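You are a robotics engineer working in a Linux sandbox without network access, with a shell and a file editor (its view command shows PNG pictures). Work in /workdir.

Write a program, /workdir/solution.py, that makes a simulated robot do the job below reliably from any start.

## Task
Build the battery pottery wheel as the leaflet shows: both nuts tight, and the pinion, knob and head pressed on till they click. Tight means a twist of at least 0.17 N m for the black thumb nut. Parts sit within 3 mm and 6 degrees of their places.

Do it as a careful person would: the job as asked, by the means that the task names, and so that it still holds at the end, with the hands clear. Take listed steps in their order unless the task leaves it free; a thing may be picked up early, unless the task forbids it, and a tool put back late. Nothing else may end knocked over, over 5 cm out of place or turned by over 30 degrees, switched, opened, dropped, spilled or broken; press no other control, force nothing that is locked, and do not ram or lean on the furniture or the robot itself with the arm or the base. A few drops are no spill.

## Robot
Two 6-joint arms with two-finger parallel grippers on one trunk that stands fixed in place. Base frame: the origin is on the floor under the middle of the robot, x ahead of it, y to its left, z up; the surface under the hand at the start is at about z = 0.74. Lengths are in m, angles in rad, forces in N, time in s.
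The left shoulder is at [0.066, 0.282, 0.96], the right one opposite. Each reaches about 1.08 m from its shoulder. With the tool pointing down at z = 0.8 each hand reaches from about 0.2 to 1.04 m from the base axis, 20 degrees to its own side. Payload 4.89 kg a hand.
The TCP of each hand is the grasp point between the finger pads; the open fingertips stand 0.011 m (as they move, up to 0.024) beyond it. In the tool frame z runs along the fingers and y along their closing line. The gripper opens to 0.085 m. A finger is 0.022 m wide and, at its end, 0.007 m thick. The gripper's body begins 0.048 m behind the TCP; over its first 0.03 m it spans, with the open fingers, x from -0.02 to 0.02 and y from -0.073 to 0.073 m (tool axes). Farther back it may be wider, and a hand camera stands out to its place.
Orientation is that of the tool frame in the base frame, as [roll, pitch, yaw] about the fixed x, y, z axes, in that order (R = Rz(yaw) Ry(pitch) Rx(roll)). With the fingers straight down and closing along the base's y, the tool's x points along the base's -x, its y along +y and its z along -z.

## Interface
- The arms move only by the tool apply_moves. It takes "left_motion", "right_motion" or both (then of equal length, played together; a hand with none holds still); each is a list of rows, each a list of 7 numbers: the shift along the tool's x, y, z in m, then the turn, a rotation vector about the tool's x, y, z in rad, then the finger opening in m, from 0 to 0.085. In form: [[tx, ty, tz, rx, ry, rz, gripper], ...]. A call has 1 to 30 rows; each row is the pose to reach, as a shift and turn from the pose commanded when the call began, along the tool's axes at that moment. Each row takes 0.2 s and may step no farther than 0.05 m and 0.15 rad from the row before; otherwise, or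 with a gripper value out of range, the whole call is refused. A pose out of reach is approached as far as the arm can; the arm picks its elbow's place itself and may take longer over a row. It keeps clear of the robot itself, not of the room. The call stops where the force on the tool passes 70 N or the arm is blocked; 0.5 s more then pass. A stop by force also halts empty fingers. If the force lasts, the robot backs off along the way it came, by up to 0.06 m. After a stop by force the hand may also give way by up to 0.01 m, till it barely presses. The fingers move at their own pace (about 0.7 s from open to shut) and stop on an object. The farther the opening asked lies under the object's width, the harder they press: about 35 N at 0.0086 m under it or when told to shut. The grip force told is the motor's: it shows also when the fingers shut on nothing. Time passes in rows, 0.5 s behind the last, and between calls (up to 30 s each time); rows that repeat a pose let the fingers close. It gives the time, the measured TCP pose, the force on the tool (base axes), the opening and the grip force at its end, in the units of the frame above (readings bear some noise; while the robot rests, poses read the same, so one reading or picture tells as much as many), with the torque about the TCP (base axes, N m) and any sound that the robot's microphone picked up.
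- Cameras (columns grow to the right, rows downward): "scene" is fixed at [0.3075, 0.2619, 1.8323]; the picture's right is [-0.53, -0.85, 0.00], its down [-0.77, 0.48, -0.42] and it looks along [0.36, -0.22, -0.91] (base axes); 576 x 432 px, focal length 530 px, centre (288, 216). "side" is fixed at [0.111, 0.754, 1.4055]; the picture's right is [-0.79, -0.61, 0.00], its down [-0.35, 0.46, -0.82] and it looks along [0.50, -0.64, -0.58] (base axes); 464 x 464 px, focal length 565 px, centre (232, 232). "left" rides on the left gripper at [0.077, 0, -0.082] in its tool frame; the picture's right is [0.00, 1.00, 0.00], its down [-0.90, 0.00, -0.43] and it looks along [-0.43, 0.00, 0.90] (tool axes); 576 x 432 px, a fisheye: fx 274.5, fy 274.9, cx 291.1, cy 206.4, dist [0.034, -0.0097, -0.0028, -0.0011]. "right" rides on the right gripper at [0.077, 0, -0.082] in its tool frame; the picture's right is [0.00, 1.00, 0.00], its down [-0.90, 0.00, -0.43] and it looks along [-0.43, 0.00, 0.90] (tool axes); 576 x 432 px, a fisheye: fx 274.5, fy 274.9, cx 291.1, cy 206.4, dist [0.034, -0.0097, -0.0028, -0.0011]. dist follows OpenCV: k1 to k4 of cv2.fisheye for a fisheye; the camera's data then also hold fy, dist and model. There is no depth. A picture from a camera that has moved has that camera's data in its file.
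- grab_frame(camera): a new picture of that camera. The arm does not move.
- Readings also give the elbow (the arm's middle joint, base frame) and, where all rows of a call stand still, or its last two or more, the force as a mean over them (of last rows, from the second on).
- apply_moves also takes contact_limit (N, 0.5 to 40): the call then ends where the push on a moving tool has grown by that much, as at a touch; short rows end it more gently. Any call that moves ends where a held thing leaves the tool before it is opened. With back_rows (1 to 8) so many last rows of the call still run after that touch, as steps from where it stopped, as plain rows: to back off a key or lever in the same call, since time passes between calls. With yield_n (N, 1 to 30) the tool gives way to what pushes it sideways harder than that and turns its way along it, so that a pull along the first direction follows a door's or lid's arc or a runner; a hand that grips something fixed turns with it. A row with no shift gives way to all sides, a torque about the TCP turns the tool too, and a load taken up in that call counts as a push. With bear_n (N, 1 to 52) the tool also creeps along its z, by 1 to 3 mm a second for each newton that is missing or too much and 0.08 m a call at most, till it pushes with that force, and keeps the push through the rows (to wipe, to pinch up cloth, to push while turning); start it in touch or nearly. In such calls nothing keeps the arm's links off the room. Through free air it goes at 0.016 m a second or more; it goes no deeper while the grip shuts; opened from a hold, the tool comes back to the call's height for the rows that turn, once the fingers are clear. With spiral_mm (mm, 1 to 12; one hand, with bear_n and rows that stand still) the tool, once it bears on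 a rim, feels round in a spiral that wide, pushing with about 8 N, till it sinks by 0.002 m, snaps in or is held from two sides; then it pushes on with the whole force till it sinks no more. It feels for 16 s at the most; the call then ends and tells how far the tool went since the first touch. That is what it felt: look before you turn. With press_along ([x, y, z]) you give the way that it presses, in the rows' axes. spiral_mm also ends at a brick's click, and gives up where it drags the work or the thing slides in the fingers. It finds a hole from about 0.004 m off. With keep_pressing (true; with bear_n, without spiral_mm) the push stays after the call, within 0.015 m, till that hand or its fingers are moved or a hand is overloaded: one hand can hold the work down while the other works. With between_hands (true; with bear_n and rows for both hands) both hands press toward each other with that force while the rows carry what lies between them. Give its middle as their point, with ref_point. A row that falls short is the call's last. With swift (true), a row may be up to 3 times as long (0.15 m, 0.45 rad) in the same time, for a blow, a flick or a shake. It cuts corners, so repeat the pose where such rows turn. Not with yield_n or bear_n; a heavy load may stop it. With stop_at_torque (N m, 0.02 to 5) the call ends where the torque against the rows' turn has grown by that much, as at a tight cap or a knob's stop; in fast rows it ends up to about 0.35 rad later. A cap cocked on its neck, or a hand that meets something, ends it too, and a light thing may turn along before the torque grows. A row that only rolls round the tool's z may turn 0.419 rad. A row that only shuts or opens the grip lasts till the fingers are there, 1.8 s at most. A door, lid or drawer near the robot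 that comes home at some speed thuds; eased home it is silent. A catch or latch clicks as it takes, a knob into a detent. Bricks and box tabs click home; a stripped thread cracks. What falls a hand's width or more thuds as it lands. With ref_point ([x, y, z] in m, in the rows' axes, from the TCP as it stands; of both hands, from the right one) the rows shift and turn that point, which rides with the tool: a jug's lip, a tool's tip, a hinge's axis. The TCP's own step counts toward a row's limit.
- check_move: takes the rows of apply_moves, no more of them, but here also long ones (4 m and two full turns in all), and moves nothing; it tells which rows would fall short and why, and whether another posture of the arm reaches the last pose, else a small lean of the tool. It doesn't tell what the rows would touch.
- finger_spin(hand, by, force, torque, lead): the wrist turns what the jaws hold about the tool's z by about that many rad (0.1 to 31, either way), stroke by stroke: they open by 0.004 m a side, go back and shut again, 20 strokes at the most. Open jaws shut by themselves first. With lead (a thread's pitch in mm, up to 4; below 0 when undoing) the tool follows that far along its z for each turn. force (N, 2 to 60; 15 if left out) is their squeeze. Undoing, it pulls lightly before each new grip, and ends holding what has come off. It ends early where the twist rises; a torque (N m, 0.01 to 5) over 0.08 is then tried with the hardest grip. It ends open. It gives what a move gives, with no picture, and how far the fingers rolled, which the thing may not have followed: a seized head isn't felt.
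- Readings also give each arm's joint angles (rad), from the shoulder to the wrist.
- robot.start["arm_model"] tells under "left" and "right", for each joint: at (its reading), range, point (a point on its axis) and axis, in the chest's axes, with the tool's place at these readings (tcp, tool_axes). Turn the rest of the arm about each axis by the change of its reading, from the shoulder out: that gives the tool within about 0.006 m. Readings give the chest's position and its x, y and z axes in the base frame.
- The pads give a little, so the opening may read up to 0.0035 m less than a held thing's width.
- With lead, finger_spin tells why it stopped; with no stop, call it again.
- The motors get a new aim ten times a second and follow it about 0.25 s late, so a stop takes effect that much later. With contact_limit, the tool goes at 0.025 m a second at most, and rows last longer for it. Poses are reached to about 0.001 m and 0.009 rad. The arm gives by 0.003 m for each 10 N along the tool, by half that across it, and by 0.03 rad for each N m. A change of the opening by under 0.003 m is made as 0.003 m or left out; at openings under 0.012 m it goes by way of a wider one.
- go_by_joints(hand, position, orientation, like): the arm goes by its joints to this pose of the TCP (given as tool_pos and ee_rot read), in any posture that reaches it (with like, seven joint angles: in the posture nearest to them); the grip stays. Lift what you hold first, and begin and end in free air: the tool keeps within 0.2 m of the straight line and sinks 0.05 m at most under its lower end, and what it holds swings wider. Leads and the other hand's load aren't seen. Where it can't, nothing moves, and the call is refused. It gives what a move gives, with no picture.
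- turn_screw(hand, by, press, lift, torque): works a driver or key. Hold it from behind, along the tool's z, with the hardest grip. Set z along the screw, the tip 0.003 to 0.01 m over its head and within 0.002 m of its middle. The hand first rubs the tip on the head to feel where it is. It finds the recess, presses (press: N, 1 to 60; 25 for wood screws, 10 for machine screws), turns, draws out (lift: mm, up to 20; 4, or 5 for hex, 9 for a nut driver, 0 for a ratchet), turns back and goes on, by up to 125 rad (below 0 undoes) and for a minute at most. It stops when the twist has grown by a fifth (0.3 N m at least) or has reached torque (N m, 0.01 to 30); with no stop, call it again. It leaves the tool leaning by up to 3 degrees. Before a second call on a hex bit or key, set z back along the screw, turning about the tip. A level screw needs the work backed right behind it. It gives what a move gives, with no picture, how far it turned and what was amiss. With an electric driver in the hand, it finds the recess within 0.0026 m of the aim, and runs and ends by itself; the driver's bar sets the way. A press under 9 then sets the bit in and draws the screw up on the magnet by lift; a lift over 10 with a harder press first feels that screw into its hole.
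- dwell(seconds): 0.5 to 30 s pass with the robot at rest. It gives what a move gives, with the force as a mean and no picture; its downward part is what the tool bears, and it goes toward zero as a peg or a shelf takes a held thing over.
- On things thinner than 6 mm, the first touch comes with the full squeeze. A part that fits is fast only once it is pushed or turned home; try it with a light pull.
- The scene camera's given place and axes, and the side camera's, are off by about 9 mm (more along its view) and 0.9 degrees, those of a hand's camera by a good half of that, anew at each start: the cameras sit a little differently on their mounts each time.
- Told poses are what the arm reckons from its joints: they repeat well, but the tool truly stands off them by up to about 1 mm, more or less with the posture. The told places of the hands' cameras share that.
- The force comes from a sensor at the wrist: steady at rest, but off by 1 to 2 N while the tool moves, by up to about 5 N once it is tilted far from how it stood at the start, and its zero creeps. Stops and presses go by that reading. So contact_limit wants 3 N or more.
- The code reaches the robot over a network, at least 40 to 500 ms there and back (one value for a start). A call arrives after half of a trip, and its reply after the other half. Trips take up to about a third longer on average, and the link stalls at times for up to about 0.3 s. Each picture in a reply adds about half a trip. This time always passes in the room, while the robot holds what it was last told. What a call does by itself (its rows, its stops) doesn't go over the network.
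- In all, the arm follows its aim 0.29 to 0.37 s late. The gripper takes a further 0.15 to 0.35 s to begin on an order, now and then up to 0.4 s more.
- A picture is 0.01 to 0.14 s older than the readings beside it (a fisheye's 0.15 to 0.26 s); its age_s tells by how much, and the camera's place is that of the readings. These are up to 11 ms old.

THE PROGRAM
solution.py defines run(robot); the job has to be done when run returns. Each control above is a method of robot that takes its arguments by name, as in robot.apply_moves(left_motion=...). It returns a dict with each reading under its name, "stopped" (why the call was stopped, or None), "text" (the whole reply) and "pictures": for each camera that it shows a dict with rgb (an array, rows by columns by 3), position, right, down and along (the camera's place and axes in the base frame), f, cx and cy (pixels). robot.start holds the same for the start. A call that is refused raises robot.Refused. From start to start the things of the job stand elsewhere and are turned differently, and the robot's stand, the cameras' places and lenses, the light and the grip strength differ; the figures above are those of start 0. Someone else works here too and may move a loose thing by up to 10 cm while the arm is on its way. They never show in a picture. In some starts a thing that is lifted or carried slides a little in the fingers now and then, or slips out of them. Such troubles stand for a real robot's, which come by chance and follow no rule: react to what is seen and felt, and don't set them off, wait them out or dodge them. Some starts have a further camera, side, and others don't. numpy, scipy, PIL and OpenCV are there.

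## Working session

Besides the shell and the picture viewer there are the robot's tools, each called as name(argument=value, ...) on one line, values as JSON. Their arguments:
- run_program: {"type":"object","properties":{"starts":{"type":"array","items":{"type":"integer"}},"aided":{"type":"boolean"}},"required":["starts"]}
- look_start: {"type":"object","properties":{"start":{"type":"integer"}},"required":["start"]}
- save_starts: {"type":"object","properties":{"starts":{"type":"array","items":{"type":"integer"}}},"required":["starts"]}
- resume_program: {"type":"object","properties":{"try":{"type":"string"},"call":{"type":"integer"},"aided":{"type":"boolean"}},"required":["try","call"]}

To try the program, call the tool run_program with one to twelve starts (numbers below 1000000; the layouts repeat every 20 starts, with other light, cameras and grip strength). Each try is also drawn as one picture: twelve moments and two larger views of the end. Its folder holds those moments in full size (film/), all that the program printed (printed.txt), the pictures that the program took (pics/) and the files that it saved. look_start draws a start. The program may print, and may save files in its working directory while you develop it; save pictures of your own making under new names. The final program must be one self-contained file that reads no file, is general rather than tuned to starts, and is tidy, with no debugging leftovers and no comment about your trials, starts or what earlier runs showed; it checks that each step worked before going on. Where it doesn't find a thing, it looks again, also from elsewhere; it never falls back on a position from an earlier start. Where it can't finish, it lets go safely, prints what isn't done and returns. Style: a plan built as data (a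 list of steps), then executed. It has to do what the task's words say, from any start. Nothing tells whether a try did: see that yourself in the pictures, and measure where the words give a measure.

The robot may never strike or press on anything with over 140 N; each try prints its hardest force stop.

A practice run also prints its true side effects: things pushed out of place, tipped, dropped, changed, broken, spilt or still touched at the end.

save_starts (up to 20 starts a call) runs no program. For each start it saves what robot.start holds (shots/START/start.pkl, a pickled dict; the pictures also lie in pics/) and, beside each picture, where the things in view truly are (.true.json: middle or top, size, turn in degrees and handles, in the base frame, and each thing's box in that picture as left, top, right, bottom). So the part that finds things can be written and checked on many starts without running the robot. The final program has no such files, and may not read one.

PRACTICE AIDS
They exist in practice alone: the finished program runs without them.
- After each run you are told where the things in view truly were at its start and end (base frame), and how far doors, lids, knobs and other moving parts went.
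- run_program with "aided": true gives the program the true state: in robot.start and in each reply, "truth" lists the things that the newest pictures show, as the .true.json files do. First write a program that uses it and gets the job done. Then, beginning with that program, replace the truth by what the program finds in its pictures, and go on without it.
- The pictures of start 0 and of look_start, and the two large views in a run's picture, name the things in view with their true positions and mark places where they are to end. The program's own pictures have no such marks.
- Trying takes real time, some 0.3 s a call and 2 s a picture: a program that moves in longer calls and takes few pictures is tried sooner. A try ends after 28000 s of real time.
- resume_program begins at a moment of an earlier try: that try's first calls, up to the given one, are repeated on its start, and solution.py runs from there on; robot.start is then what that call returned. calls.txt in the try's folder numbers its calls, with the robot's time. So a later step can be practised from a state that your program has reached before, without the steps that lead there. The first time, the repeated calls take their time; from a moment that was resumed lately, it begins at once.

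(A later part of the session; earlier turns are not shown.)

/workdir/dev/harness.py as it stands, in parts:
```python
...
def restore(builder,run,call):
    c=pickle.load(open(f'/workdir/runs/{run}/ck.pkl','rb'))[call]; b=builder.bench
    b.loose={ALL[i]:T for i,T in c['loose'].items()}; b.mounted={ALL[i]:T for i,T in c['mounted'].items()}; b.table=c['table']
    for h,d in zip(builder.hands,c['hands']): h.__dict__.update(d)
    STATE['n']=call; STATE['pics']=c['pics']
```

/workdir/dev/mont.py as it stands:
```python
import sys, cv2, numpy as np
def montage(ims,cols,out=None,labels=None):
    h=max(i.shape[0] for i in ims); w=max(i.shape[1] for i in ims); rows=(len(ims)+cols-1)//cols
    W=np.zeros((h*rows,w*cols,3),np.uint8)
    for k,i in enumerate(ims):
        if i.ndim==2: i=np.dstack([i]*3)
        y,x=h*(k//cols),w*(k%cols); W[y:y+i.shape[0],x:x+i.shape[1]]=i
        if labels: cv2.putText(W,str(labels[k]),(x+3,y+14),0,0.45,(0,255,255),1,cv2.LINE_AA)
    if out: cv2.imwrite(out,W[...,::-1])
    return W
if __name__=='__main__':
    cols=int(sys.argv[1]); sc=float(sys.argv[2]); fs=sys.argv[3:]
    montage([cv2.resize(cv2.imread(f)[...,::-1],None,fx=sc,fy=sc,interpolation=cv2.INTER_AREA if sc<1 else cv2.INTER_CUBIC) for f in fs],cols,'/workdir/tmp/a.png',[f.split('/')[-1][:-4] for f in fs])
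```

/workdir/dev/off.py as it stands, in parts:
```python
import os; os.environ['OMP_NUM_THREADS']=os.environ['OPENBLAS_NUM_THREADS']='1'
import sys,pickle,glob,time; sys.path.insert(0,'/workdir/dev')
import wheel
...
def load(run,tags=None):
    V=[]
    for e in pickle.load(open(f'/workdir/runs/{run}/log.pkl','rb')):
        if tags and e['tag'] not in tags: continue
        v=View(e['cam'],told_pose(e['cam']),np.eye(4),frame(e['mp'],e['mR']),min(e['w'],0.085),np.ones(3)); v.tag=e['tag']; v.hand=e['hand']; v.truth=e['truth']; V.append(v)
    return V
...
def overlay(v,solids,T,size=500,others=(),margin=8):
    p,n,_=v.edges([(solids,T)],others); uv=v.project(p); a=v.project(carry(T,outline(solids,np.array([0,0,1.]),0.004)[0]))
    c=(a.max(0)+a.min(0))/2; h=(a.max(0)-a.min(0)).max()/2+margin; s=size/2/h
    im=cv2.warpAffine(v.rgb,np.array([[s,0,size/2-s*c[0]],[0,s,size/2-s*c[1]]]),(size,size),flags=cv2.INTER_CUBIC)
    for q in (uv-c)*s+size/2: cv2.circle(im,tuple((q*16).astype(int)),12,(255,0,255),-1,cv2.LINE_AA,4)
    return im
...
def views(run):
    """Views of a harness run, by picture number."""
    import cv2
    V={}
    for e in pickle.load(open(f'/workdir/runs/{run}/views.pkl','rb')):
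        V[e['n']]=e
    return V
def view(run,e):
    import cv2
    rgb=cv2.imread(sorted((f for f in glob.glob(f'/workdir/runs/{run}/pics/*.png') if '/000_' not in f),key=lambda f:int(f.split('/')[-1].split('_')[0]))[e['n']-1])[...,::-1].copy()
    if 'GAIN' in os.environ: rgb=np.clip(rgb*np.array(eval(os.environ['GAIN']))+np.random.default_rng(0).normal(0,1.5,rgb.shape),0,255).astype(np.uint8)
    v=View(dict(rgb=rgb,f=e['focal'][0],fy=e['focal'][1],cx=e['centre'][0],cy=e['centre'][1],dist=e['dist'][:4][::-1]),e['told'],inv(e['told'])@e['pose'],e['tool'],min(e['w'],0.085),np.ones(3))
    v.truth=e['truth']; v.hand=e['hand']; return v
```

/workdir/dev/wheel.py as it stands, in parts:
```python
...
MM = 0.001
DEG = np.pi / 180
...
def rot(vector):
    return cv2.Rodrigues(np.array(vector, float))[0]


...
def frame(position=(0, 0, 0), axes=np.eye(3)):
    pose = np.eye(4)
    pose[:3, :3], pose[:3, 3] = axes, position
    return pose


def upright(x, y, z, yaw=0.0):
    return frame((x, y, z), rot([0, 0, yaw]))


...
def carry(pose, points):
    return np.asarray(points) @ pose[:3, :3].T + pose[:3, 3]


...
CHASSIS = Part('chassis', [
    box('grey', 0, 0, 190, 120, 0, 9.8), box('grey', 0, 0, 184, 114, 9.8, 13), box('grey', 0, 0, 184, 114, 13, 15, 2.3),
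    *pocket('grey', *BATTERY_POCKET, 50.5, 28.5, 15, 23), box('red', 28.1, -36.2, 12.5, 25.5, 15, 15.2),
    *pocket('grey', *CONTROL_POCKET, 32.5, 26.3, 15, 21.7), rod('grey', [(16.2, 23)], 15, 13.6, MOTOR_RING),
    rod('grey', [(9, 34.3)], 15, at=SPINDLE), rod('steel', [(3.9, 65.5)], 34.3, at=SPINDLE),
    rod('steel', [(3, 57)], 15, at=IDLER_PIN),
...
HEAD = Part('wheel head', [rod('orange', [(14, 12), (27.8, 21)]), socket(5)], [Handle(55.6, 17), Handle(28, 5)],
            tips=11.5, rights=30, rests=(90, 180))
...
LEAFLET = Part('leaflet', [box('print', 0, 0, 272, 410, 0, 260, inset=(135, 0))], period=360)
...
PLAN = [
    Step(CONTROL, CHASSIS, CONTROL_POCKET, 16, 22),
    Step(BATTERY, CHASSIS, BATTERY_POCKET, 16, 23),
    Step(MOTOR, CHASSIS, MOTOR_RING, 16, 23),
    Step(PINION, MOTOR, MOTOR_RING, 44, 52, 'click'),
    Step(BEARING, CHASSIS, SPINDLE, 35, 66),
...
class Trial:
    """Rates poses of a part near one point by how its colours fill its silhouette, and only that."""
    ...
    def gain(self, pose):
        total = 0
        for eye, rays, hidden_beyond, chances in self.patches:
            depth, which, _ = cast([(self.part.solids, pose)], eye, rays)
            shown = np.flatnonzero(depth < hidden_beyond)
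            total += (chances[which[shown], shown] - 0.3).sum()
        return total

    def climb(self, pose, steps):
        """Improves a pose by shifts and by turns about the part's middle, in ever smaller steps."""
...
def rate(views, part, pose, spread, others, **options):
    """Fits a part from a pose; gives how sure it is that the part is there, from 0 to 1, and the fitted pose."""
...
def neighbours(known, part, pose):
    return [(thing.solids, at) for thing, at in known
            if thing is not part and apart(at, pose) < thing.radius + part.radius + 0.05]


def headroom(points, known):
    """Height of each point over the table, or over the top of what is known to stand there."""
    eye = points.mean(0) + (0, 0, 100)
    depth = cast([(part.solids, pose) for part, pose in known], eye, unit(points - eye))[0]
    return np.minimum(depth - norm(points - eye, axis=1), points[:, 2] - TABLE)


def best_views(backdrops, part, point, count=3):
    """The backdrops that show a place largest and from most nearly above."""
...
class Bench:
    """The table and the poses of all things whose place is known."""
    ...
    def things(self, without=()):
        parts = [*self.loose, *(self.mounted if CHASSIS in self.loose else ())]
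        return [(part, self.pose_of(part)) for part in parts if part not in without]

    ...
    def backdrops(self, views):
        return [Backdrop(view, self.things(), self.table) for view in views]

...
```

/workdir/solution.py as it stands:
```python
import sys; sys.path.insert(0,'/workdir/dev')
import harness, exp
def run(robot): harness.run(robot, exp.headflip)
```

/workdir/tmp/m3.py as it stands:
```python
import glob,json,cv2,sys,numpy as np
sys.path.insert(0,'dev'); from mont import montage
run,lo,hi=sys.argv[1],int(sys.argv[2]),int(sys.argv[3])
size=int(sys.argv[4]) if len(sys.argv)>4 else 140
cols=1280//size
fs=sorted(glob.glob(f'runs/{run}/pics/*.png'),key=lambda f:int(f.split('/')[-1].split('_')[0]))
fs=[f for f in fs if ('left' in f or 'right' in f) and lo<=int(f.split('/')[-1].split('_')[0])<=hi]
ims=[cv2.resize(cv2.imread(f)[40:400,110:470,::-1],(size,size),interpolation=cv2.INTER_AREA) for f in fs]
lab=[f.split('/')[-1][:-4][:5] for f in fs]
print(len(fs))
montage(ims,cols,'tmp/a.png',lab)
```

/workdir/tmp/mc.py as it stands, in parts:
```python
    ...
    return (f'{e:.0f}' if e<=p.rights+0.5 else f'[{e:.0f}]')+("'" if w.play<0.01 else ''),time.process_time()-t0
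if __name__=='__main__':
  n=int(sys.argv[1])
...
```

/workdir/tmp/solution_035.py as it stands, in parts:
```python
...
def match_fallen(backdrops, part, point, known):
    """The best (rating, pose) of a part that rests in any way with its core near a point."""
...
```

```bash
cd /workdir; for s in 1 9 14; do echo "=== $s"; awk -F'[][ ]' '$2>40' runs/036_start$s/notes.txt | cut -c1-200 | head -70; done; tail -8 runs/036_start1/calls.log | cut -c1-330
```

```text
=== 1
[42 135s p16] TROUBLE the wheel head is not where it should be
[52 154s p19] traces wheel head [681.1 83.8 798. ] 0 [681.1 107.8 801. ] 0 [798.1 224.8 795. ] 0 [876.1 17.8 762. ] 0.55 [681.1 -30.2 765. ] 0 [741.1 -12.2 744. ] 0
[59 200s p22] traces wheel head [876. 15.4 768. ] 0.49
[59 200s p22] found wheel head 0.49 [ 883.  26.4 767.8 1709.9 713.3 -1643.5]
[59 200s p22] chassis 0.61 [-1.9 -0.4 0. 0. 0. 3.1]
[63 218s p23] see wheel head 0.27 [ 0.1 1.2 0.9 -3.2 0.3 -0. ]
[66 225s p24] held 0 0.0556 [ -14.9 -0.2 7.5 1491.6 119.2 2586.7]
[69 238s p24] put down [880.1 25.4 766.9] 160.37
[72 242s p24] TROUBLE the wheel head is not where it should be
[81 258s p27] traces wheel head [680.1 89.4 798. ] 0 [749.1 224.4 825. ] 0 [680.1 185.4 795. ] 0 [881.1 32.4 744. ] 0.56 [785.1 -96.6 744. ] 0 [785.1 -51.6 744. ] 0
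[88 301s p30] traces wheel head [879.2 32.3 744. ] 0.53
[88 301s p30] found wheel head 0.53 [ 879.1 32. 761.  6. 3141.6 0. ]
[88 301s p30] chassis 0.56 [2. 0.1 0. 0. 0. 0.1]
[88 301s p30] relay wheel head right 0.028 0.012 40.00 50.00 [877. 9.9 774.4]
[92 328s p31] see wheel head 0.46 [ 0.7 1.2 0. 0. -0. 0.1]
[95 332s p32] held 0 0.0276 [ 4.3 0.7 16.9 249.4 668.7 689.7]
[98 346s p32] put down [882.3 24.6 766. ] 90.05
[101 350s p32] TROUBLE the wheel head is not where it should be
[110 367s p35] traces wheel head [682.3 82.6 798. ] 0 [682.3 106.6 801. ] 0 [799.3 223.6 795. ] 0 [883.3 7.6 756. ] 0.66 [682.3 -31.4 765. ] 0
[117 406s p38] traces wheel head [883. 8.3 753. ] 0.63
[117 406s p38] found wheel head 0.63 [882.8 8.1 740.1 0. -0. 0.1]
[117 406s p38] chassis 0.61 [-2.3 0.3 0. 0. 0. -0.4]
[120 424s p39] see wheel head 0.47 [-0.8 -1.9 0. 0. 0. -0. ]
[123 428s p40] held 0 0.0556 [ 1.7 -0.8 33.1 -10.7 -3001.8 -2.4]
=== 9
[41 119s p16] TROUBLE the wheel head is not where it should be
[50 134s p19] traces wheel head [824.1 48.8 798. ] 0 [713.1 141.8 828. ] 0 [764.1 87.8 843. ] 0 [641.1 -2.2 762. ] 0.0003883 [695.1 -71.2 777. ] 0 [677.1 93.8 744. ] 0
[50 134s p19] chassis 0.53 [-1. 0.7 0. 0. 0. -0.5]
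[68 191s p27] traces wheel head [820.9 28.6 810.1] 0 [820.9 2.1 810.1] 0 [814.3 -37.6 843.2] 0 [635.8 -4.5 763.8] 0.45 [867.2 55. 744. ] 0 [1098.6 -440.8 763.8] 0.007863
[74 223s p30] traces wheel head [636.4 -1.4 765. ] 0.48
[74 223s p30] found wheel head 0.48 [ 633.5 11.6 767.8 1209.8 1208.7 -1209.7]
[74 223s p30] chassis 0.52 [ 1.5 -0.8 0. 0. 0. -3.1]
[76 239s p31] see wheel head 0.48 [ 0. 0.4 0.9 7.2 -0. 0. ]
[79 244s p32] held 0 0.0552 [ -18.2  0.4 12.6 -2220.8 -16.3 -2213. ]
[81 251s p32] put down [630.6 11.5 767.5] 89.62
[84 254s p32] TROUBLE the wheel head is not where it should be
[93 268s p35] traces wheel head [823.6 48.5 801. ] 0 [715.6 141.5 825. ] 0 [763.6 81.5 846. ] 0 [619.6 6.5 756. ] 5.656e-08 [697.6 -71.5 753. ] 2.378e-51 [ 661.6 -113.5 765. ] 0
[93 268s p35] chassis 0.62 [-1.3 0.9 0. 0. 0. 3.4]
[111 326s p43] traces wheel head [820.9 28.6 810.1] 0 [820.9 2.1 810.1] 0 [827.5 134.3 790.3] 0 [615.9 8.7 763.8] 0.01401 [675.4 107.9 744. ] 0 [1118.4 -440.8 744. ] 0.02924
[117 367s p46] traces wheel head [1119.3 -436.6 747. ] 0.0772
[117 367s p46] found wheel head 0.0772 [ 1122. -437.9 759.2 1455.3 -309.2 -2391.8]
[117 367s p46] chassis 0.46 [ 1.5 -1.1 0. 0. 0. -1.3]
[120 385s p47] see wheel head 0 [ 0.2 -0.2 0.5 32. -13.5 -17.8]
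[120 385s p47] TROUBLE the wheel head is not where it should be
[129 400s p50] traces wheel head [1120. -436.9 744. ] 0.06946 [ 922. -292.9 780. ] 0 [1024. -268.9 744. ] 0
[136 427s p53] traces wheel head [1118.7 -437.8 747. ] 0.07811
[136 427s p53] found wheel head 0.07811 [ 1121.3 -437.7 760. 1483.1 -345.7 -2330.5]
[136 427s p53] TROUBLE no way
[139 435s p53] relay wheel head right 0.0556 0.012 45.13 20.00 [634.1 11.1 768.7]
[142 443s p54] see wheel head 0.02782 [ -0.2 -0.7 0.1 130.3 -61.6 -66.8]
[142 443s p54] TROUBLE the wheel head is not where it should be
[151 459s p57] traces wheel head [1119.3 -439.7 747. ] 0.0441 [ 921.3 -292.7 780. ] 1.554e-113 [1011.3 -271.7 744. ] 0
[158 486s p60] traces wheel head [1118.7 -438. 747. ] 0.04311
[176 520s p68] traces wheel head [820.9 35.2 810.1] 0 [814.3 -37.6 843.2] 0 [820.9 8.7 796.9] 0 [615.9 2.1 763.8] 0.04723 [867.2 28.6 744. ] 0 [1098.6 -440.8 763.8] 0.003256
[182 560s p71] traces wheel head [620.7 5.1 759. ] 0.0008071 [662.7 50.1 759. ] 7.423e-19
[182 560s p71] chassis 0.53 [ 0.2 0.7 0. 0. 0. -0.9]
[189 590s p74] traces wheel head [744.7 140. 846. ] 0 [813.7 -55. 849. ] 0 [714.7 140. 849. ] 0 [618.7 8. 771. ] 0.37 [678.7 119. 756. ] 8.203e-46 [861.7 11. 756. ] 0
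[196 634s p77] traces wheel head [619.8 4.3 762. ] 0.008364 [664.8 52.3 759. ] 0
[196 634s p77] found wheel head 0.37 [ 629.5 10.7 767.7 1994.3 219.6 -1960.4]
[196 634s p77] chassis 0.55 [-1.7 -0.3 0. 0. 0. 1.9]
[196 634s p77] relay wheel head right 0.0556 0.012 29.69 60.00 [630.5 124.3 763.2]
[199 661s p78] see wheel head 0.43 [ 0. 0.3 0.2 -11.9 1.5 0.1]
[202 667s p79] held 0 0.0552 [ -15.  -0.1 21.1 -2648.1 148.7 -1532.6]
[205 678s p79] put down [630. 135.2 746.3] 1.01
[212 694s p80] see wheel head 0.46 [0.7 0.4 0. 0. 0. 0. ]
[215 698s p81] held 0 0.0552 [ -0.1 -0.1 32.4 1567.3 2722.5 8. ]
[217 702s p81] put down [629.4 136.3 740. ] 0.22
=== 14
[42 115s p18] traces wheel head [ 827.2 -276.7 756. ] 0.61 [ 728.2 -174.7 744. ] 0 [ 695.2 -138.7 744. ] 0
[49 144s p21] traces wheel head [ 829.5 -277.6 750. ] 0.60
[49 144s p21] found wheel head 0.60 [ 826.4 -278. 740.1  0.  0. -2643.1]
[52 163s p22] see wheel head 0.28 [0.2 1.6 0. 0. 0. 0. ]
[55 168s p23] held 0 0.0556 [ -12.4 -0.2 22.8 -1428.2 1884.1 -663.6]
[58 179s p23] put down [728.8 -99.3 768.4] 90.11
[61 182s p23] TROUBLE the wheel head is not where it should be
[70 197s p26] traces wheel head [531.8 -35.3 798. ] 0 [597.8 84.7 834. ] 0 [630.8 99.7 795. ] 0 [ 717.8 -104.3 768. ] 0.07047 [528.8 -35.3 798. ] 0 [684.8 6.7 744. ] 0
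[77 227s p29] traces wheel head [ 719.2 -105. 768. ] 0.04427
[77 227s p29] chassis 0.58 [-0.1 0.4 0. 0. 0. 0.2]
[95 261s p37] traces wheel head [616.7 -30. 844. ] 8.089e-40 [623.3 143.3 790.7] 0 [610. 83.3 830.7] 0 [ 716.7 -103.3 770.7] 0.03164 [1016.7 -443.3 744. ] 0.09084 [670. 90. 744.] 0
[101 300s p40] traces wheel head [1014.6 -438.7 744. ] 0.001549 [1005.6 -465.7 780. ] 0.0005321
[101 300s p40] found wheel head 0.09084 [ 1020.4 -442.9 761.7 -1491.8 15.6 1980.7]
[101 300s p40] chassis 0.51 [ 0.3 -0.9 0. 0. 0. -1.3]
[102 317s p40] TROUBLE the right hand did not get where it was sent: stopped in row 18 (right
[105 320s p40] TROUBLE no way
[108 324s p40] relay wheel head right 0.0556 0.012 39.36 30.00 [733.3 -80.2 767.7]
[110 330s p41] see wheel head 0.02283 [ 0.1 0.1 0.3 -23.8 -9.9 9.7]
[110 330s p41] TROUBLE the wheel head is not where it should be
[119 344s p44] traces wheel head [1015.4 -441.9 744. ] 0.0003332 [ 820.4 -378.9 780. ] 0 [ 832.4 -288.9 756. ] 0
[137 386s p52] traces wheel head [623.3 -36.7 850.7] 3.324e-70 [603.3 96.7 830.7] 0 [623.3 136.7 790.7] 0 [ 716.7 -103.3 770.7] 0.06228 [1010. -443.3 750.7] 0.0754 [670. 90. 750.7] 0
[143 428s p55] traces wheel head [1016.2 -440.4 744. ] 0.001191 [1007.2 -464.4 780. ] 5.666e-07
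[149 447s p58] traces wheel head [ 717.3 -104.1 768. ] 0.46
[149 447s p58] found wheel head 0.46 [ 728.6 -97.1 767.8 1873.2 392.7 -1778.2]
[149 447s p58] chassis 0.57 [-0.1 0.1 0. 0. 0. 2.6]
[149 447s p58] relay wheel head right 0.0556 0.012 30.00 60.00 [733.7 -85. 763.2]
[151 464s p59] see wheel head 0.55 [ 0. 0. -0.2 16.1 -2.8 -0. ]
[154 470s p60] held 0 0.0552 [ -14.4  0.  20.4 -2631. 219. -1527.3]
[157 480s p60] put down [730.4 -74.3 739.9] 0.32
[164 496s p61] see wheel head 0.45 [ 3.6 -0.7 0. 0. 0. -0. ]
[167 499s p62] held 0 0.0556 [ 0.7 -0.5 31.6 -3034.1 -811.4  3. ]
[169 503s p62] put down [728.7 -71.3 740.1] 0.26
[114 401.6] apply_moves right {'right_motion': 13} p=[0.8648, -0.0028, 0.8639] F=[-0.3, -0.3, 0.3] M=[0.03, -0.04, 0.01] w=0.0851 g=0.0 [] []
[116 405.7] apply_moves right {'right_motion': 13} p=[0.8641, -0.0021, 0.8635] F=[-0.1, -0.1, -0.3] M=[0.0, 0.0, 0.01] w=0.0851 g=0.0 [] []
[118 418.4] apply_moves right {'right_motion': 21} p=[0.3813, -0.5615, 0.9977] F=[0.0, 0.1, 0.2] M=[-0.03, 0.02, 0.0] w=0.0851 g=0.1 [] []
[119 423.9] apply_moves left {'left_motion': 22} p=[0.875, 0.0063, 0.8009] F=[0.6, -0.9, -0.2] M=[0.13, 0.08, 0.0] w=0.0672 g=0.1 [] []
[121 426.8] apply_moves left {'left_motion': 3, 'contact_limit': 6} p=[0.8787, 0.0071, 0.7743] F=[0.0, -0.2, -0.4] M=[0.02, -0.02, 0.0] w=0.0672 g=0.2 [] []
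[122 428.4] apply_moves left {'left_motion': 1} p=[0.8789, 0.0072, 0.7743] F=[0.3, -0.5, -0.2] M=[0.04, 0.01, 0.0] w=0.0556 g=27.5 [] []
[124 430.6] apply_moves left {'left_motion': 3} p=[0.8792, 0.006, 0.799] F=[0.0, -0.1, -0.7] M=[0.01, -0.01, -0.03] w=0.0556 g=27.7 [] []
[125 432.9] apply_moves left {'left_motion': 3, 'contact_limit': 5} p=[0.8794, 0.0056, 0.7833] F=[-2.2, -1.0, 6.1] M=[-0.18, -0.19, -0.04] w=0.0388 g=1.4 ["stopped in row 3 (left hand): the force on the tool changed by as much as was asked; the commanded pose now lies on the row's line, as far along as the tool got"] ['stopped i
```

```bash
cd /workdir && python tmp/m3.py 036_start9 41 900 128 && cp tmp/a.png tmp/b1.png && python tmp/m3.py 036_start14 41 900 128 && cp tmp/a.png tmp/b2.png && python - <<'E'
import cv2,numpy as np
a=cv2.imread('tmp/b1.png');b=cv2.imread('tmp/b2.png')
cv2.imwrite('tmp/b.png',np.vstack([a,np.full((10,a.shape[1],3),255,np.uint8),b]))
E
```

```text
67
48
```

View /workdir/tmp/b.png

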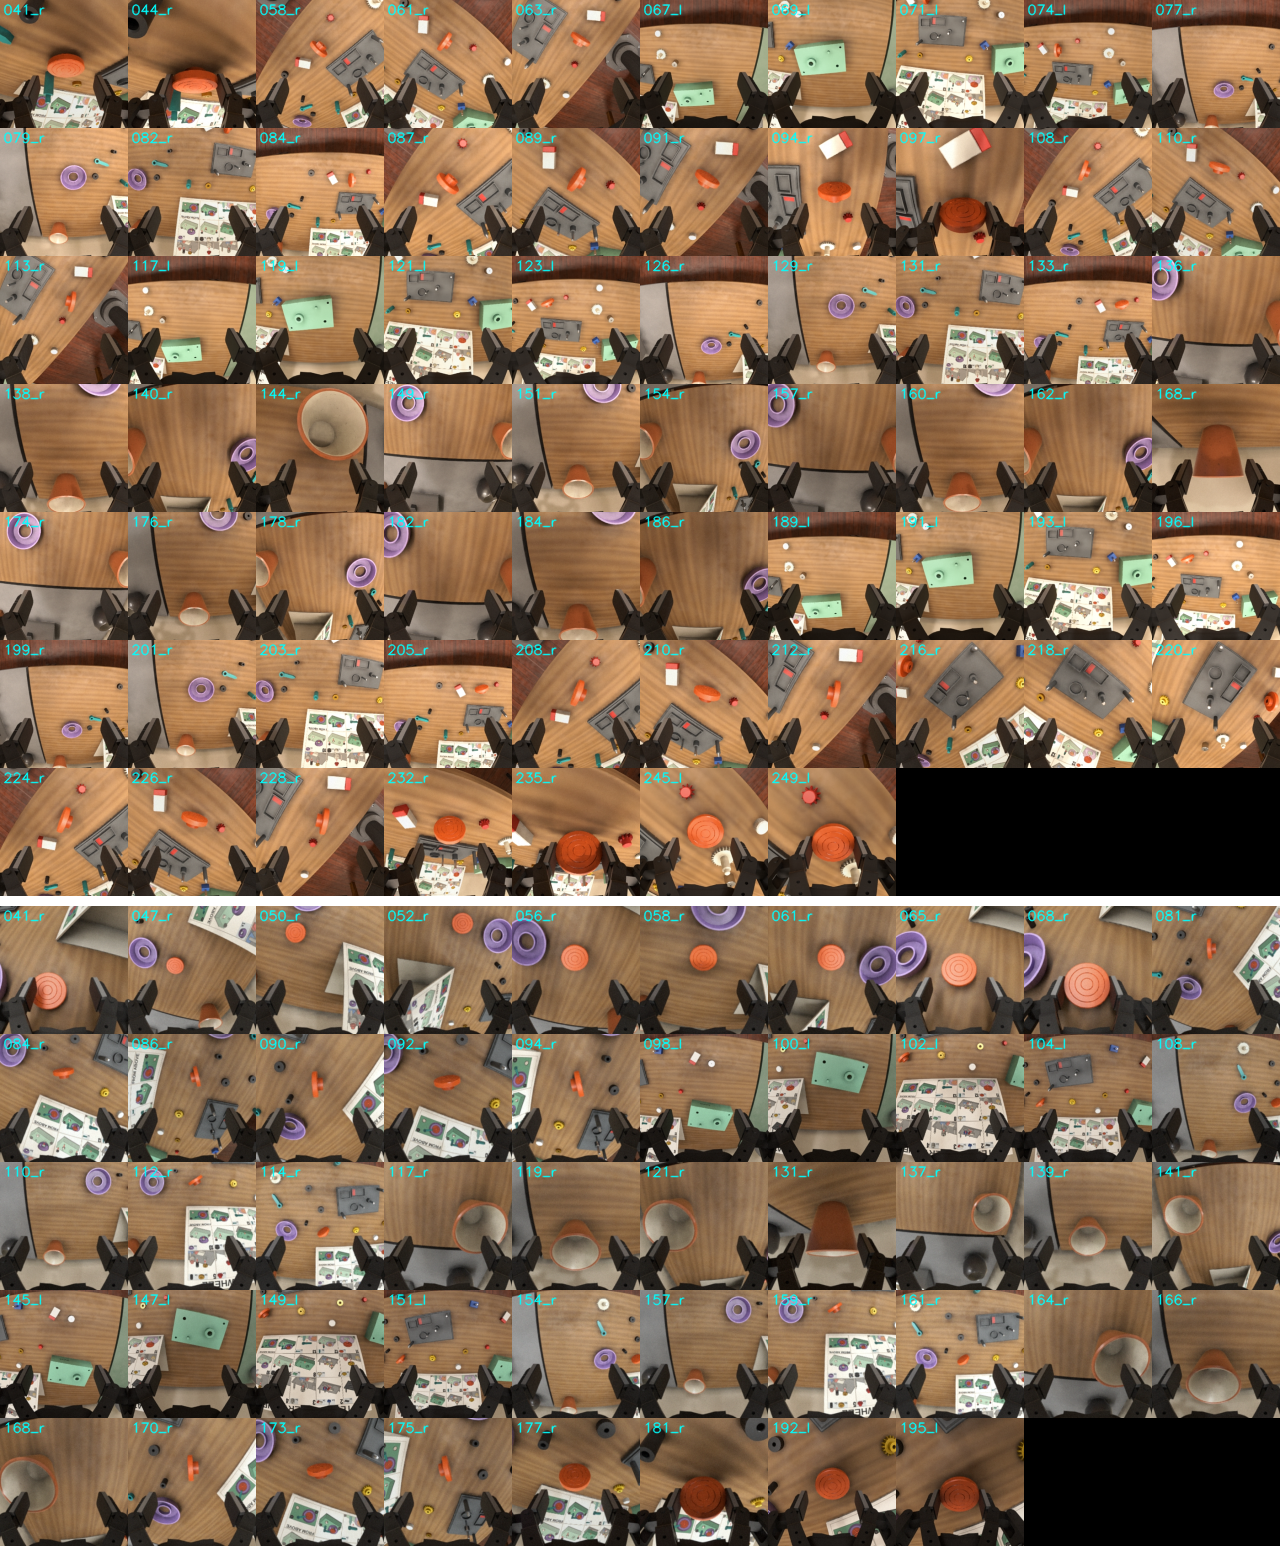

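```bash
cd /workdir && cp tmp/solution_035.py solution.py
grep -n "^\[10[2-5] " runs/036_start14/calls.log | cut -c1-420; sed -n '/^COLOURS/,/^$/p' dev/src/*.py | head -40; grep -n "LEAFLET" dev/src/*.py; sed -n '/^class Lathe/,/^class Prism/p' dev/src/*.py; sed -n '/^def rod/,/^def /p' dev/src/*.py; python - <<'E'
import json,glob
for f in sorted(glob.glob('/workdir/shots/*/pics/*scene.true.json'))[:2]:
    d=json.load(open(f)); print(f,[t['name'] for t in (d if isinstance(d,list) else d.get('things',[]))])
E
```

```text
62:[102 317.3] apply_moves right {'right_motion': 18} p=[0.9844, -0.4248, 0.8438] F=[-3.7, 0.2, 8.0] M=[0.14, 0.08, -0.02] w=0.0685 g=3.8 ['stopped in row 18 (right hand): the held thing left the tool; the commanded pose is now the measured one'] ['stopped in row 18 (right hand)']
63:[103 318.6] apply_moves right {'right_motion': 1} p=[0.9845, -0.4247, 0.8431] F=[-0.1, -0.6, 0.5] M=[0.09, -0.01, 0.0] w=0.0808 g=0.0 [] []
64:[104 319.7] apply_moves right {'right_motion': 2} p=[0.9691, -0.4184, 0.8861] F=[0.0, -0.4, 0.6] M=[0.07, 0.01, 0.0] w=0.0808 g=0.1 [] []
65:[105 320.5] apply_moves right {'right_motion': 1} p=[0.9693, -0.4178, 0.8909] F=[0.1, -0.6, 1.1] M=[0.11, 0.05, -0.01] w=0.0808 g=0.2 [] []
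COLOURS = {
    'black': ((88, 80, 72), (38, 30, 24), (110, 102, 95)),
    'grey': ((109, 107, 104), (66, 62, 58), (135, 132, 128)),
    'white': ((252, 246, 238), (170, 148, 122), (290, 285, 275)),
    'steel': ((183, 165, 150), (80, 73, 68), (240, 235, 230)),
    'tin': ((192, 176, 160), (113, 81, 53), (270, 262, 255)),
    'brass': ((220, 168, 64), (105, 60, 8), (265, 265, 205)),
    'red': ((240, 84, 72), (135, 35, 25), (290, 125, 110)),
    'orange': ((250, 130, 72), (165, 66, 24), (265, 180, 130)),
    'yellow': ((238, 196, 60), (155, 105, 15), (280, 245, 115)),
    'green': ((181, 231, 191), (99, 120, 88), (215, 265, 225)),
    'teal': ((74, 177, 172), (42, 100, 88), (115, 220, 212)),
    'blue': ((83, 112, 182), (42, 55, 86), (115, 148, 220)),
    'purple': ((160, 126, 178), (125, 94, 138), (195, 160, 212)),
    'hole': ((25, 35, 25),) * 3,
    'print': ((250, 244, 235), (225, 215, 200), (250, 244, 235)),
}

dev/src/20_parts.py:120:LEAFLET = Part('leaflet', [box('print', 0, 0, 272, 410, 0, 260, inset=(135, 0))], period=360)
dev/src/40_finding.py:46:            if part is not LEAFLET:
dev/src/65_bench.py:106:            if not good or part is LEAFLET or part is CHASSIS and COVER in self.missing():
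dev/src/65_bench.py:133:            if part is LEAFLET:
dev/src/65_bench.py:151:        distance = cKDTree(self.points([LEAFLET])).query(points, distance_upper_bound=size)[0]
dev/src/70_builder.py:102:                bench.find_standing(own, [part for part in (CHASSIS, LEAFLET) if part not in bench.loose])
dev/src/70_builder.py:109:        bench.loose.pop(LEAFLET, None)
dev/src/70_builder.py:110:        bench.find_standing(views, [LEAFLET])
class Lathe:
    """A solid of revolution about a vertical axis, given by its (radius, height) profile."""

    def __init__(self, colour, profile, at=(0, 0)):
        self.colour = colour
        self.profile = np.array(profile, float) * MM
        self.at = np.array([*at, 0.0]) * MM

    def hit(self, eye, rays, up):
        """Distance along each ray to the surface, and how far the surface faces up there."""
        (x, y, z), (dx, dy, dz) = eye - self.at, rays.T
        best, level = np.full(len(rays), np.inf), np.zeros(len(rays))
        for (r0, z0), (r1, z1) in zip(self.profile, self.profile[1:]):
            if z0 == z1:
                t = (z0 - z) / dz
                r = np.hypot(x + t * dx, y + t * dy)
                found = [(t, (r - r0) * (r - r1) <= 0)]
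            else:
                slope = (r1 - r0) / (z1 - z0)
                r = r0 + slope * (z - z0)
                a = dx * dx + dy * dy - (slope * dz) ** 2
                b = x * dx + y * dy - r * slope * dz
                square = b * b - a * (x * x + y * y - r * r)
                root = np.sqrt(np.maximum(square, 0))
                found = [(t, (square > 0) & ((z + t * dz - z0) * (z + t * dz - z1) <= 0))
                         for t in ((root - b) / a, (-root - b) / a)]
            for t, inside in found:
                nearer = np.flatnonzero(inside & (t > 0) & (t < best))
                if len(nearer):
                    best[nearer] = t[nearer]
                    outward = unit((x, y) + t[nearer, None] * rays[nearer, :2]) @ up[:2]
                    level[nearer] = ((z1 - z0) * outward + (r0 - r1) * up[2]) / np.hypot(r1 - r0, z1 - z0)
        return best, level

    def curves(self, eye, step):
        """The edges and the silhouette as they are seen from the eye."""
        x, y, z = eye - self.at
        for r, height in np.unique(self.profile, axis=0):
            if r > 0:
                a = np.linspace(0, 2 * np.pi, max(12, int(2 * np.pi * r / step)) + 1)
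                yield self.at + np.c_[r * np.cos(a), r * np.sin(a), np.full_like(a, height)]
        for (r0, z0), (r1, z1) in zip(self.profile, self.profile[1:]):
            if z1 > z0:
                cosine = (r0 + (r1 - r0) * (z - z0) / (z1 - z0)) / (np.hypot(x, y) + 1e-9)
                for side in (-1, 1) if abs(cosine) < 1 else ():
                    a = np.arctan2(y, x) + side * np.arccos(cosine)
                    ends = [[(r + 2e-5) * np.cos(a), (r + 2e-5) * np.sin(a), h] for r, h in ((r0, z0), (r1, z1))]
                    yield self.at + line(*ends, step)


class Gear(Lathe):
    """A toothed disc with one tooth on its x axis. The teeth are taken as flat, at half its thickness."""
    THICKNESS, LEVEL, FOOT, TIP = 8.0, 4.4, 2.55, 0.75       # the last two are half widths of a tooth

    def __init__(self, colour, teeth, root, tip):
        super().__init__(colour, [(0, 0), (root, 0), (root, self.THICKNESS), (0, self.THICKNESS)])
        tooth = np.array([root - 1j * self.FOOT, tip - 1j * self.TIP, tip + 1j * self.TIP, root + 1j * self.FOOT]) * MM
        rim = np.outer(np.exp(2j * np.pi * np.arange(teeth + 1) / teeth), tooth).ravel()[:-3]
        self.rim = np.c_[rim.real, rim.imag, np.full(len(rim), self.LEVEL * MM)]
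        self.pitch, self.flank = 2 * np.pi / teeth, (np.angle(tooth[2:]), abs(tooth[2:]))

    def hit(self, eye, rays, up):
        best, level = super().hit(eye, rays, up)
        t = (self.LEVEL * MM - eye[2]) / rays[:, 2]
        x, y = eye[:2, None] + t * rays[:, :2].T
        on_tooth = np.hypot(x, y) < np.interp(abs(wrap(np.arctan2(y, x), self.pitch)), *self.flank)
        nearer = (t > 0) & (t < best) & on_tooth
        best[nearer], level[nearer] = t[nearer], 0.5
        return best, level

    def curves(self, eye, step):
        yield from super().curves(eye, step)
        yield np.concatenate([line(a, b, 1.5 * step)[:-1] for a, b in zip(self.rim, self.rim[1:])] + [self.rim[-1:]])


class Prism:
def rod(colour, steps, bottom=0, bore=0, at=(0, 0)):
    """A stack of cylinders, each given as (radius, top)."""
    profile = [(bore, bottom)]
    for radius, top in steps:
        profile += [(radius, profile[-1][1]), (radius, top)]
    profile.append((bore, profile[-1][1]))
    return Lathe(colour, profile + profile[:1] * (bore > 0), at)


def box(colour, x, y, length, width, bottom, top, inset=0):
/workdir/shots/0/pics/000_scene.true.json ['wheel chassis', 'battery pack', 'blue speed control', 'motor', 'black spacer sleeve', 'brass thrust bearing', 'yellow idler gear', 'spindle gear', 'green wheel cover', 'purple slip pan', 'teal guide post', 'teal guide arm', 'red pinion', 'black thumb nut', 'black thumb nut', 'white speed knob']
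/workdir/shots/1/pics/000_scene.true.json ['wheel chassis', 'battery pack', 'blue speed control', 'motor', 'black spacer sleeve', 'brass thrust bearing', 'yellow idler gear', 'spindle gear', 'green wheel cover', 'purple slip pan', 'teal guide post', 'teal guide arm', 'red pinion', 'black thumb nut', 'black thumb nut', 'white speed knob']
```

```bash
cd /workdir && cat > tmp/h5.py <<'E'
import sys; sys.path.insert(0,'/workdir/dev')
from off import *
wheel.note=lambda *a,**k:None
ALL=[CHASSIS,LEAFLET]+[st.part for st in PLAN]
def case(run,call,ps):
    C=pickle.load(open(f'runs/{run}/ck.pkl','rb')); c=C[max(k for k in C if k<=call)]; b=Bench()
    b.loose={ALL[i]:T for i,T in c['loose'].items()}; b.mounted={ALL[i]:T for i,T in c['mounted'].items()}; b.table=c['table']; b.loose.pop(HEAD,None)
    E=views(run); return b,[view(run,E[p]) for p in ps]
CASES=[('036_start9',50,(17,18,19),(641.1,-2.2,762.),(633.5,1,767.8)),('036_start9',93,(33,34,35),(619.6,6.5,756.),(619,8,767.8)),('036_start9',182,(69,70,71),(620.7,5.1,759.),(619,8,767.8)),
 ('036_start9',196,(75,76,77),(619.8,4.3,762.),(619,8,767.8)),('036_start14',70,(24,25,26),(717.8,-104.3,768.),(719,-101,767.8)),('036_start14',77,(27,28,29),(719.2,-105.,768.),(719,-101,767.8))]
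if __name__=='__main__':
  ims=[]
  for run,call,ps,pt,true in CASES:
    b,V=case(run,call,ps); pt=np.array(pt)*MM; known=b.things(); bd=b.backdrops(V); part=HEAD
    chosen,others=best_views(bd,part,pt),neighbours(known,part,frame(pt)); trial=Trial(chosen,part,pt,others); vs=[x.view for x in chosen]
    size,core=norm(part.high-part.middle),frame(part.core); print(run,call,len(chosen))
    for tilt in (65,90,120):
        steps=np.array([size/6,size/6,size/6,.25,.25,0]); tilted=frame(axes=rot([0,tilt*DEG,0]))
        starts=[upright(*pt,h*DEG)@tilted@inv(core) for h in range(0,360,30)]
        for st in sorted(starts,key=trial.gain)[-2:]:
            g,p=trial.climb(st,steps); r,q=rate(vs,part,p,np.repeat([0.005,0.15],3),others,reaches=(5,3,2,1.5,1,1))
            h=headroom(carry(q,part.cloud),known)
            print('  ',tilt,round(trial.gain(st)),round(g),carry(p,part.core)*1000,p[:3,2],'->',round(r,3),carry(q,part.core)*1000,q[:3,2],'hmin',round(h.min()*1000,1))
            if tilt==90: ims+=[overlay(v,part.solids,q,200) for v in vs]
  montage(ims,6,'tmp/a.png')
E
time python tmp/h5.py
```

```text
036_start9 50 3
   65 258 377 [630.77   0.51 806.34] [-0.04  0.    1.  ] -> 0.0 [630.68   1.88 812.6 ] [-0.19 -0.29  0.94] hmin 57.9
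   65 263 360 [632.91  -3.64 789.37] [-0.04 -0.    1.  ] -> 0.002 [631.87  -6.05 782.19] [-0.17 -0.26  0.95] hmin 27.9
   90 216 318 [630.93   6.18 791.03] [-0.06 -0.37 -0.93] -> 0.0 [631.52  11.95 788.65] [-0.06 -0.09 -0.99] hmin 35.3
   90 216 336 [628.82  -4.7  803.42] [ 0.22  0.3  -0.93] -> 0.0 [629.66  -7.7  798.52] [ 0.08  0.   -1.  ] hmin 45.7
   120 245 315 [630.94   3.4  786.39] [ 0.12 -0.35 -0.93] -> 0.0 [630.49   8.26 788.28] [ 0.01 -0.12 -0.99] hmin 34.4
   120 247 310 [632.64 -13.51 775.38] [ 0.19  0.35 -0.92] -> 0.001 [632.41 -14.05 770.47] [ 0.17  0.22 -0.96] hmin 12.7
036_start9 93 3
   65 262 386 [620.86   3.69 806.68] [-0.13 -0.07  0.99] -> 0.0 [621.9    5.   808.27] [-0.05 -0.18  0.98] hmin 55.3
   65 284 386 [616.99   3.96 806.93] [-0.03 -0.09  1.  ] -> 0.0 [616.57   4.83 807.72] [-0.27 -0.22  0.94] hmin 53.1
   90 216 319 [609.82   4.08 775.38] [ 0.55  0.05 -0.84] -> 0.0 [605.61   2.67 773.98] [ 0.18 -0.22 -0.96] hmin 16.0
   90 217 382 [619.49   5.07 803.3 ] [-0.07 -0.01  1.  ] -> 0.0 [619.26   5.21 803.37] [-0.24  0.01  0.97] hmin 49.9
   120 251 330 [612.97   2.97 790.87] [-0.15 -0.1  -0.98] -> 0.0 [608.82   2.68 788.84] [-0.36 -0.23 -0.9 ] hmin 27.5
   120 254 324 [607.01   0.69 778.94] [ 0.32  0.26 -0.91] -> 0.0 [605.82   0.92 774.37] [ 0.04  0.17 -0.98] hmin 19.1
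036_start9 182 3
   65 308 410 [617.82   2.21 798.56] [-0.24 -0.16  0.96] -> 0.001 [620.8    2.54 798.64] [-0.31 -0.1   0.95] hmin 44.2
   65 317 409 [621.3    3.75 797.46] [-0.36 -0.13  0.93] -> 0.001 [622.68   2.95 797.5 ] [-0.25 -0.08  0.97] hmin 43.8
   90 247 347 [606.24   1.52 774.33] [ 0.54  0.25 -0.8 ] -> 0.007 [604.26   1.63 772.57] [ 0.51  0.21 -0.83] hmin 8.5
   90 254 409 [619.3    2.6  797.16] [-0.09  0.01  1.  ] -> 0.001 [621.78   2.66 797.65] [-0.19  0.04  0.98] hmin 44.6
   120 279 345 [606.77   2.27 770.66] [ 0.5   0.22 -0.84] -> 0.006 [604.64   1.62 771.45] [ 0.51  0.24 -0.83] hmin 7.1
   120 286 347 [608.06   3.05 774.17] [ 0.53  0.23 -0.82] -> 0.001 [604.67   1.69 774.57] [ 0.34  0.14 -0.93] hmin 14.7
036_start9 196 3
   65 296 396 [616.03   2.71 805.07] [-0.12 -0.13  0.98] -> 0.0 [618.99   3.26 805.56] [-0.27 -0.26  0.93] hmin 50.6
   65 306 395 [620.     1.02 803.77] [-0.18  0.04  0.98] -> 0.0 [622.02   1.9  803.01] [-0.21  0.03  0.98] hmin 49.8
   90 243 339 [607.69   0.04 782.31] [ 0.31  0.09 -0.95] -> 0.001 [605.02   0.32 777.67] [ 0.18  0.13 -0.98] hmin 21.3
   90 248 393 [622.26   1.32 799.97] [-0.27 -0.05  0.96] -> 0.001 [623.07   1.17 800.04] [-0.21 -0.01  0.98] hmin 46.9
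   120 273 338 [607.24   0.7  782.06] [ 0.39  0.2  -0.9 ] -> 0.0 [604.88   0.48 777.46] [ 0.2   0.12 -0.97] hmin 20.7
   120 279 334 [606.38   2.17 773.32] [ 0.45  0.26 -0.85] -> 0.002 [604.44   0.82 775.34] [ 0.38  0.18 -0.91] hmin 14.2
036_start14 70 3
   65 271 330 [ 717.29 -102.38  789.14] [ 0.   -0.12  0.99] -> 0.001 [ 720.3  -100.26  780.74] [-0.02 -0.18  0.98] hmin 27.9
   65 296 335 [ 718.31 -104.01  796.97] [-0.06 -0.04  1.  ] -> 0.0 [ 718.44 -100.98  806.89] [ 0.06 -0.08  0.99] hmin 55.1
   90 233 300 [ 710.02 -109.79  776.54] [ 0.46  0.31 -0.83] -> 0.002 [ 706.47 -111.21  778.01] [ 0.01 -0.02 -1.  ] hmin 26.9
   90 249 326 [ 717.76 -104.33  786.57] [-0.27 -0.16  0.95] -> 0.003 [ 718.66 -101.04  775.3 ] [-0.21 -0.33  0.92] hmin 20.2
   120 267 296 [ 708.83 -109.72  766.69] [ 0.47  0.42 -0.78] -> 0.008 [ 705.52 -111.77  767.91] [ 0.44  0.35 -0.83] hmin 3.6
   120 269 295 [725.97 -99.58 777.79] [-0.35 -0.2  -0.91] -> 0.011 [727.2  -97.89 773.68] [-0.5  -0.33 -0.8 ] hmin 8.7
036_start14 77 3
   65 288 349 [ 712.18 -107.27  794.35] [-0.03  0.01  1.  ] -> 0.001 [ 713.32 -107.51  796.97] [-0.02 -0.02  1.  ] hmin 46.1
   65 317 343 [ 714.07 -104.05  782.63] [-0.09  0.02  1.  ] -> 0.002 [ 711.22 -103.21  783.92] [-0.   -0.08  1.  ] hmin 32.4
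   90 248 314 [ 706.51 -110.13  778.55] [ 0.53  0.37 -0.76] -> 0.008 [ 704.52 -113.06  775.63] [ 0.47  0.29 -0.84] hmin 11.6
   90 274 348 [ 712.43 -102.56  790.22] [-0.01 -0.01  1.  ] -> 0.001 [ 712.66 -102.02  790.53] [-0.05 -0.05  1.  ] hmin 39.1
   120 273 308 [ 723.26 -102.65  772.6 ] [-0.58 -0.34 -0.74] -> 0.059 [ 721.11 -102.11  771.57] [-0.67 -0.48 -0.57] hmin 2.8
   120 274 305 [ 711.18 -109.63  765.52] [ 0.75  0.43 -0.5 ] -> 0.038 [ 711.97 -107.84  769.05] [ 0.83  0.43 -0.36] hmin -0.6
real	0m16.819s
user	0m16.487s
sys	0m0.220s
```

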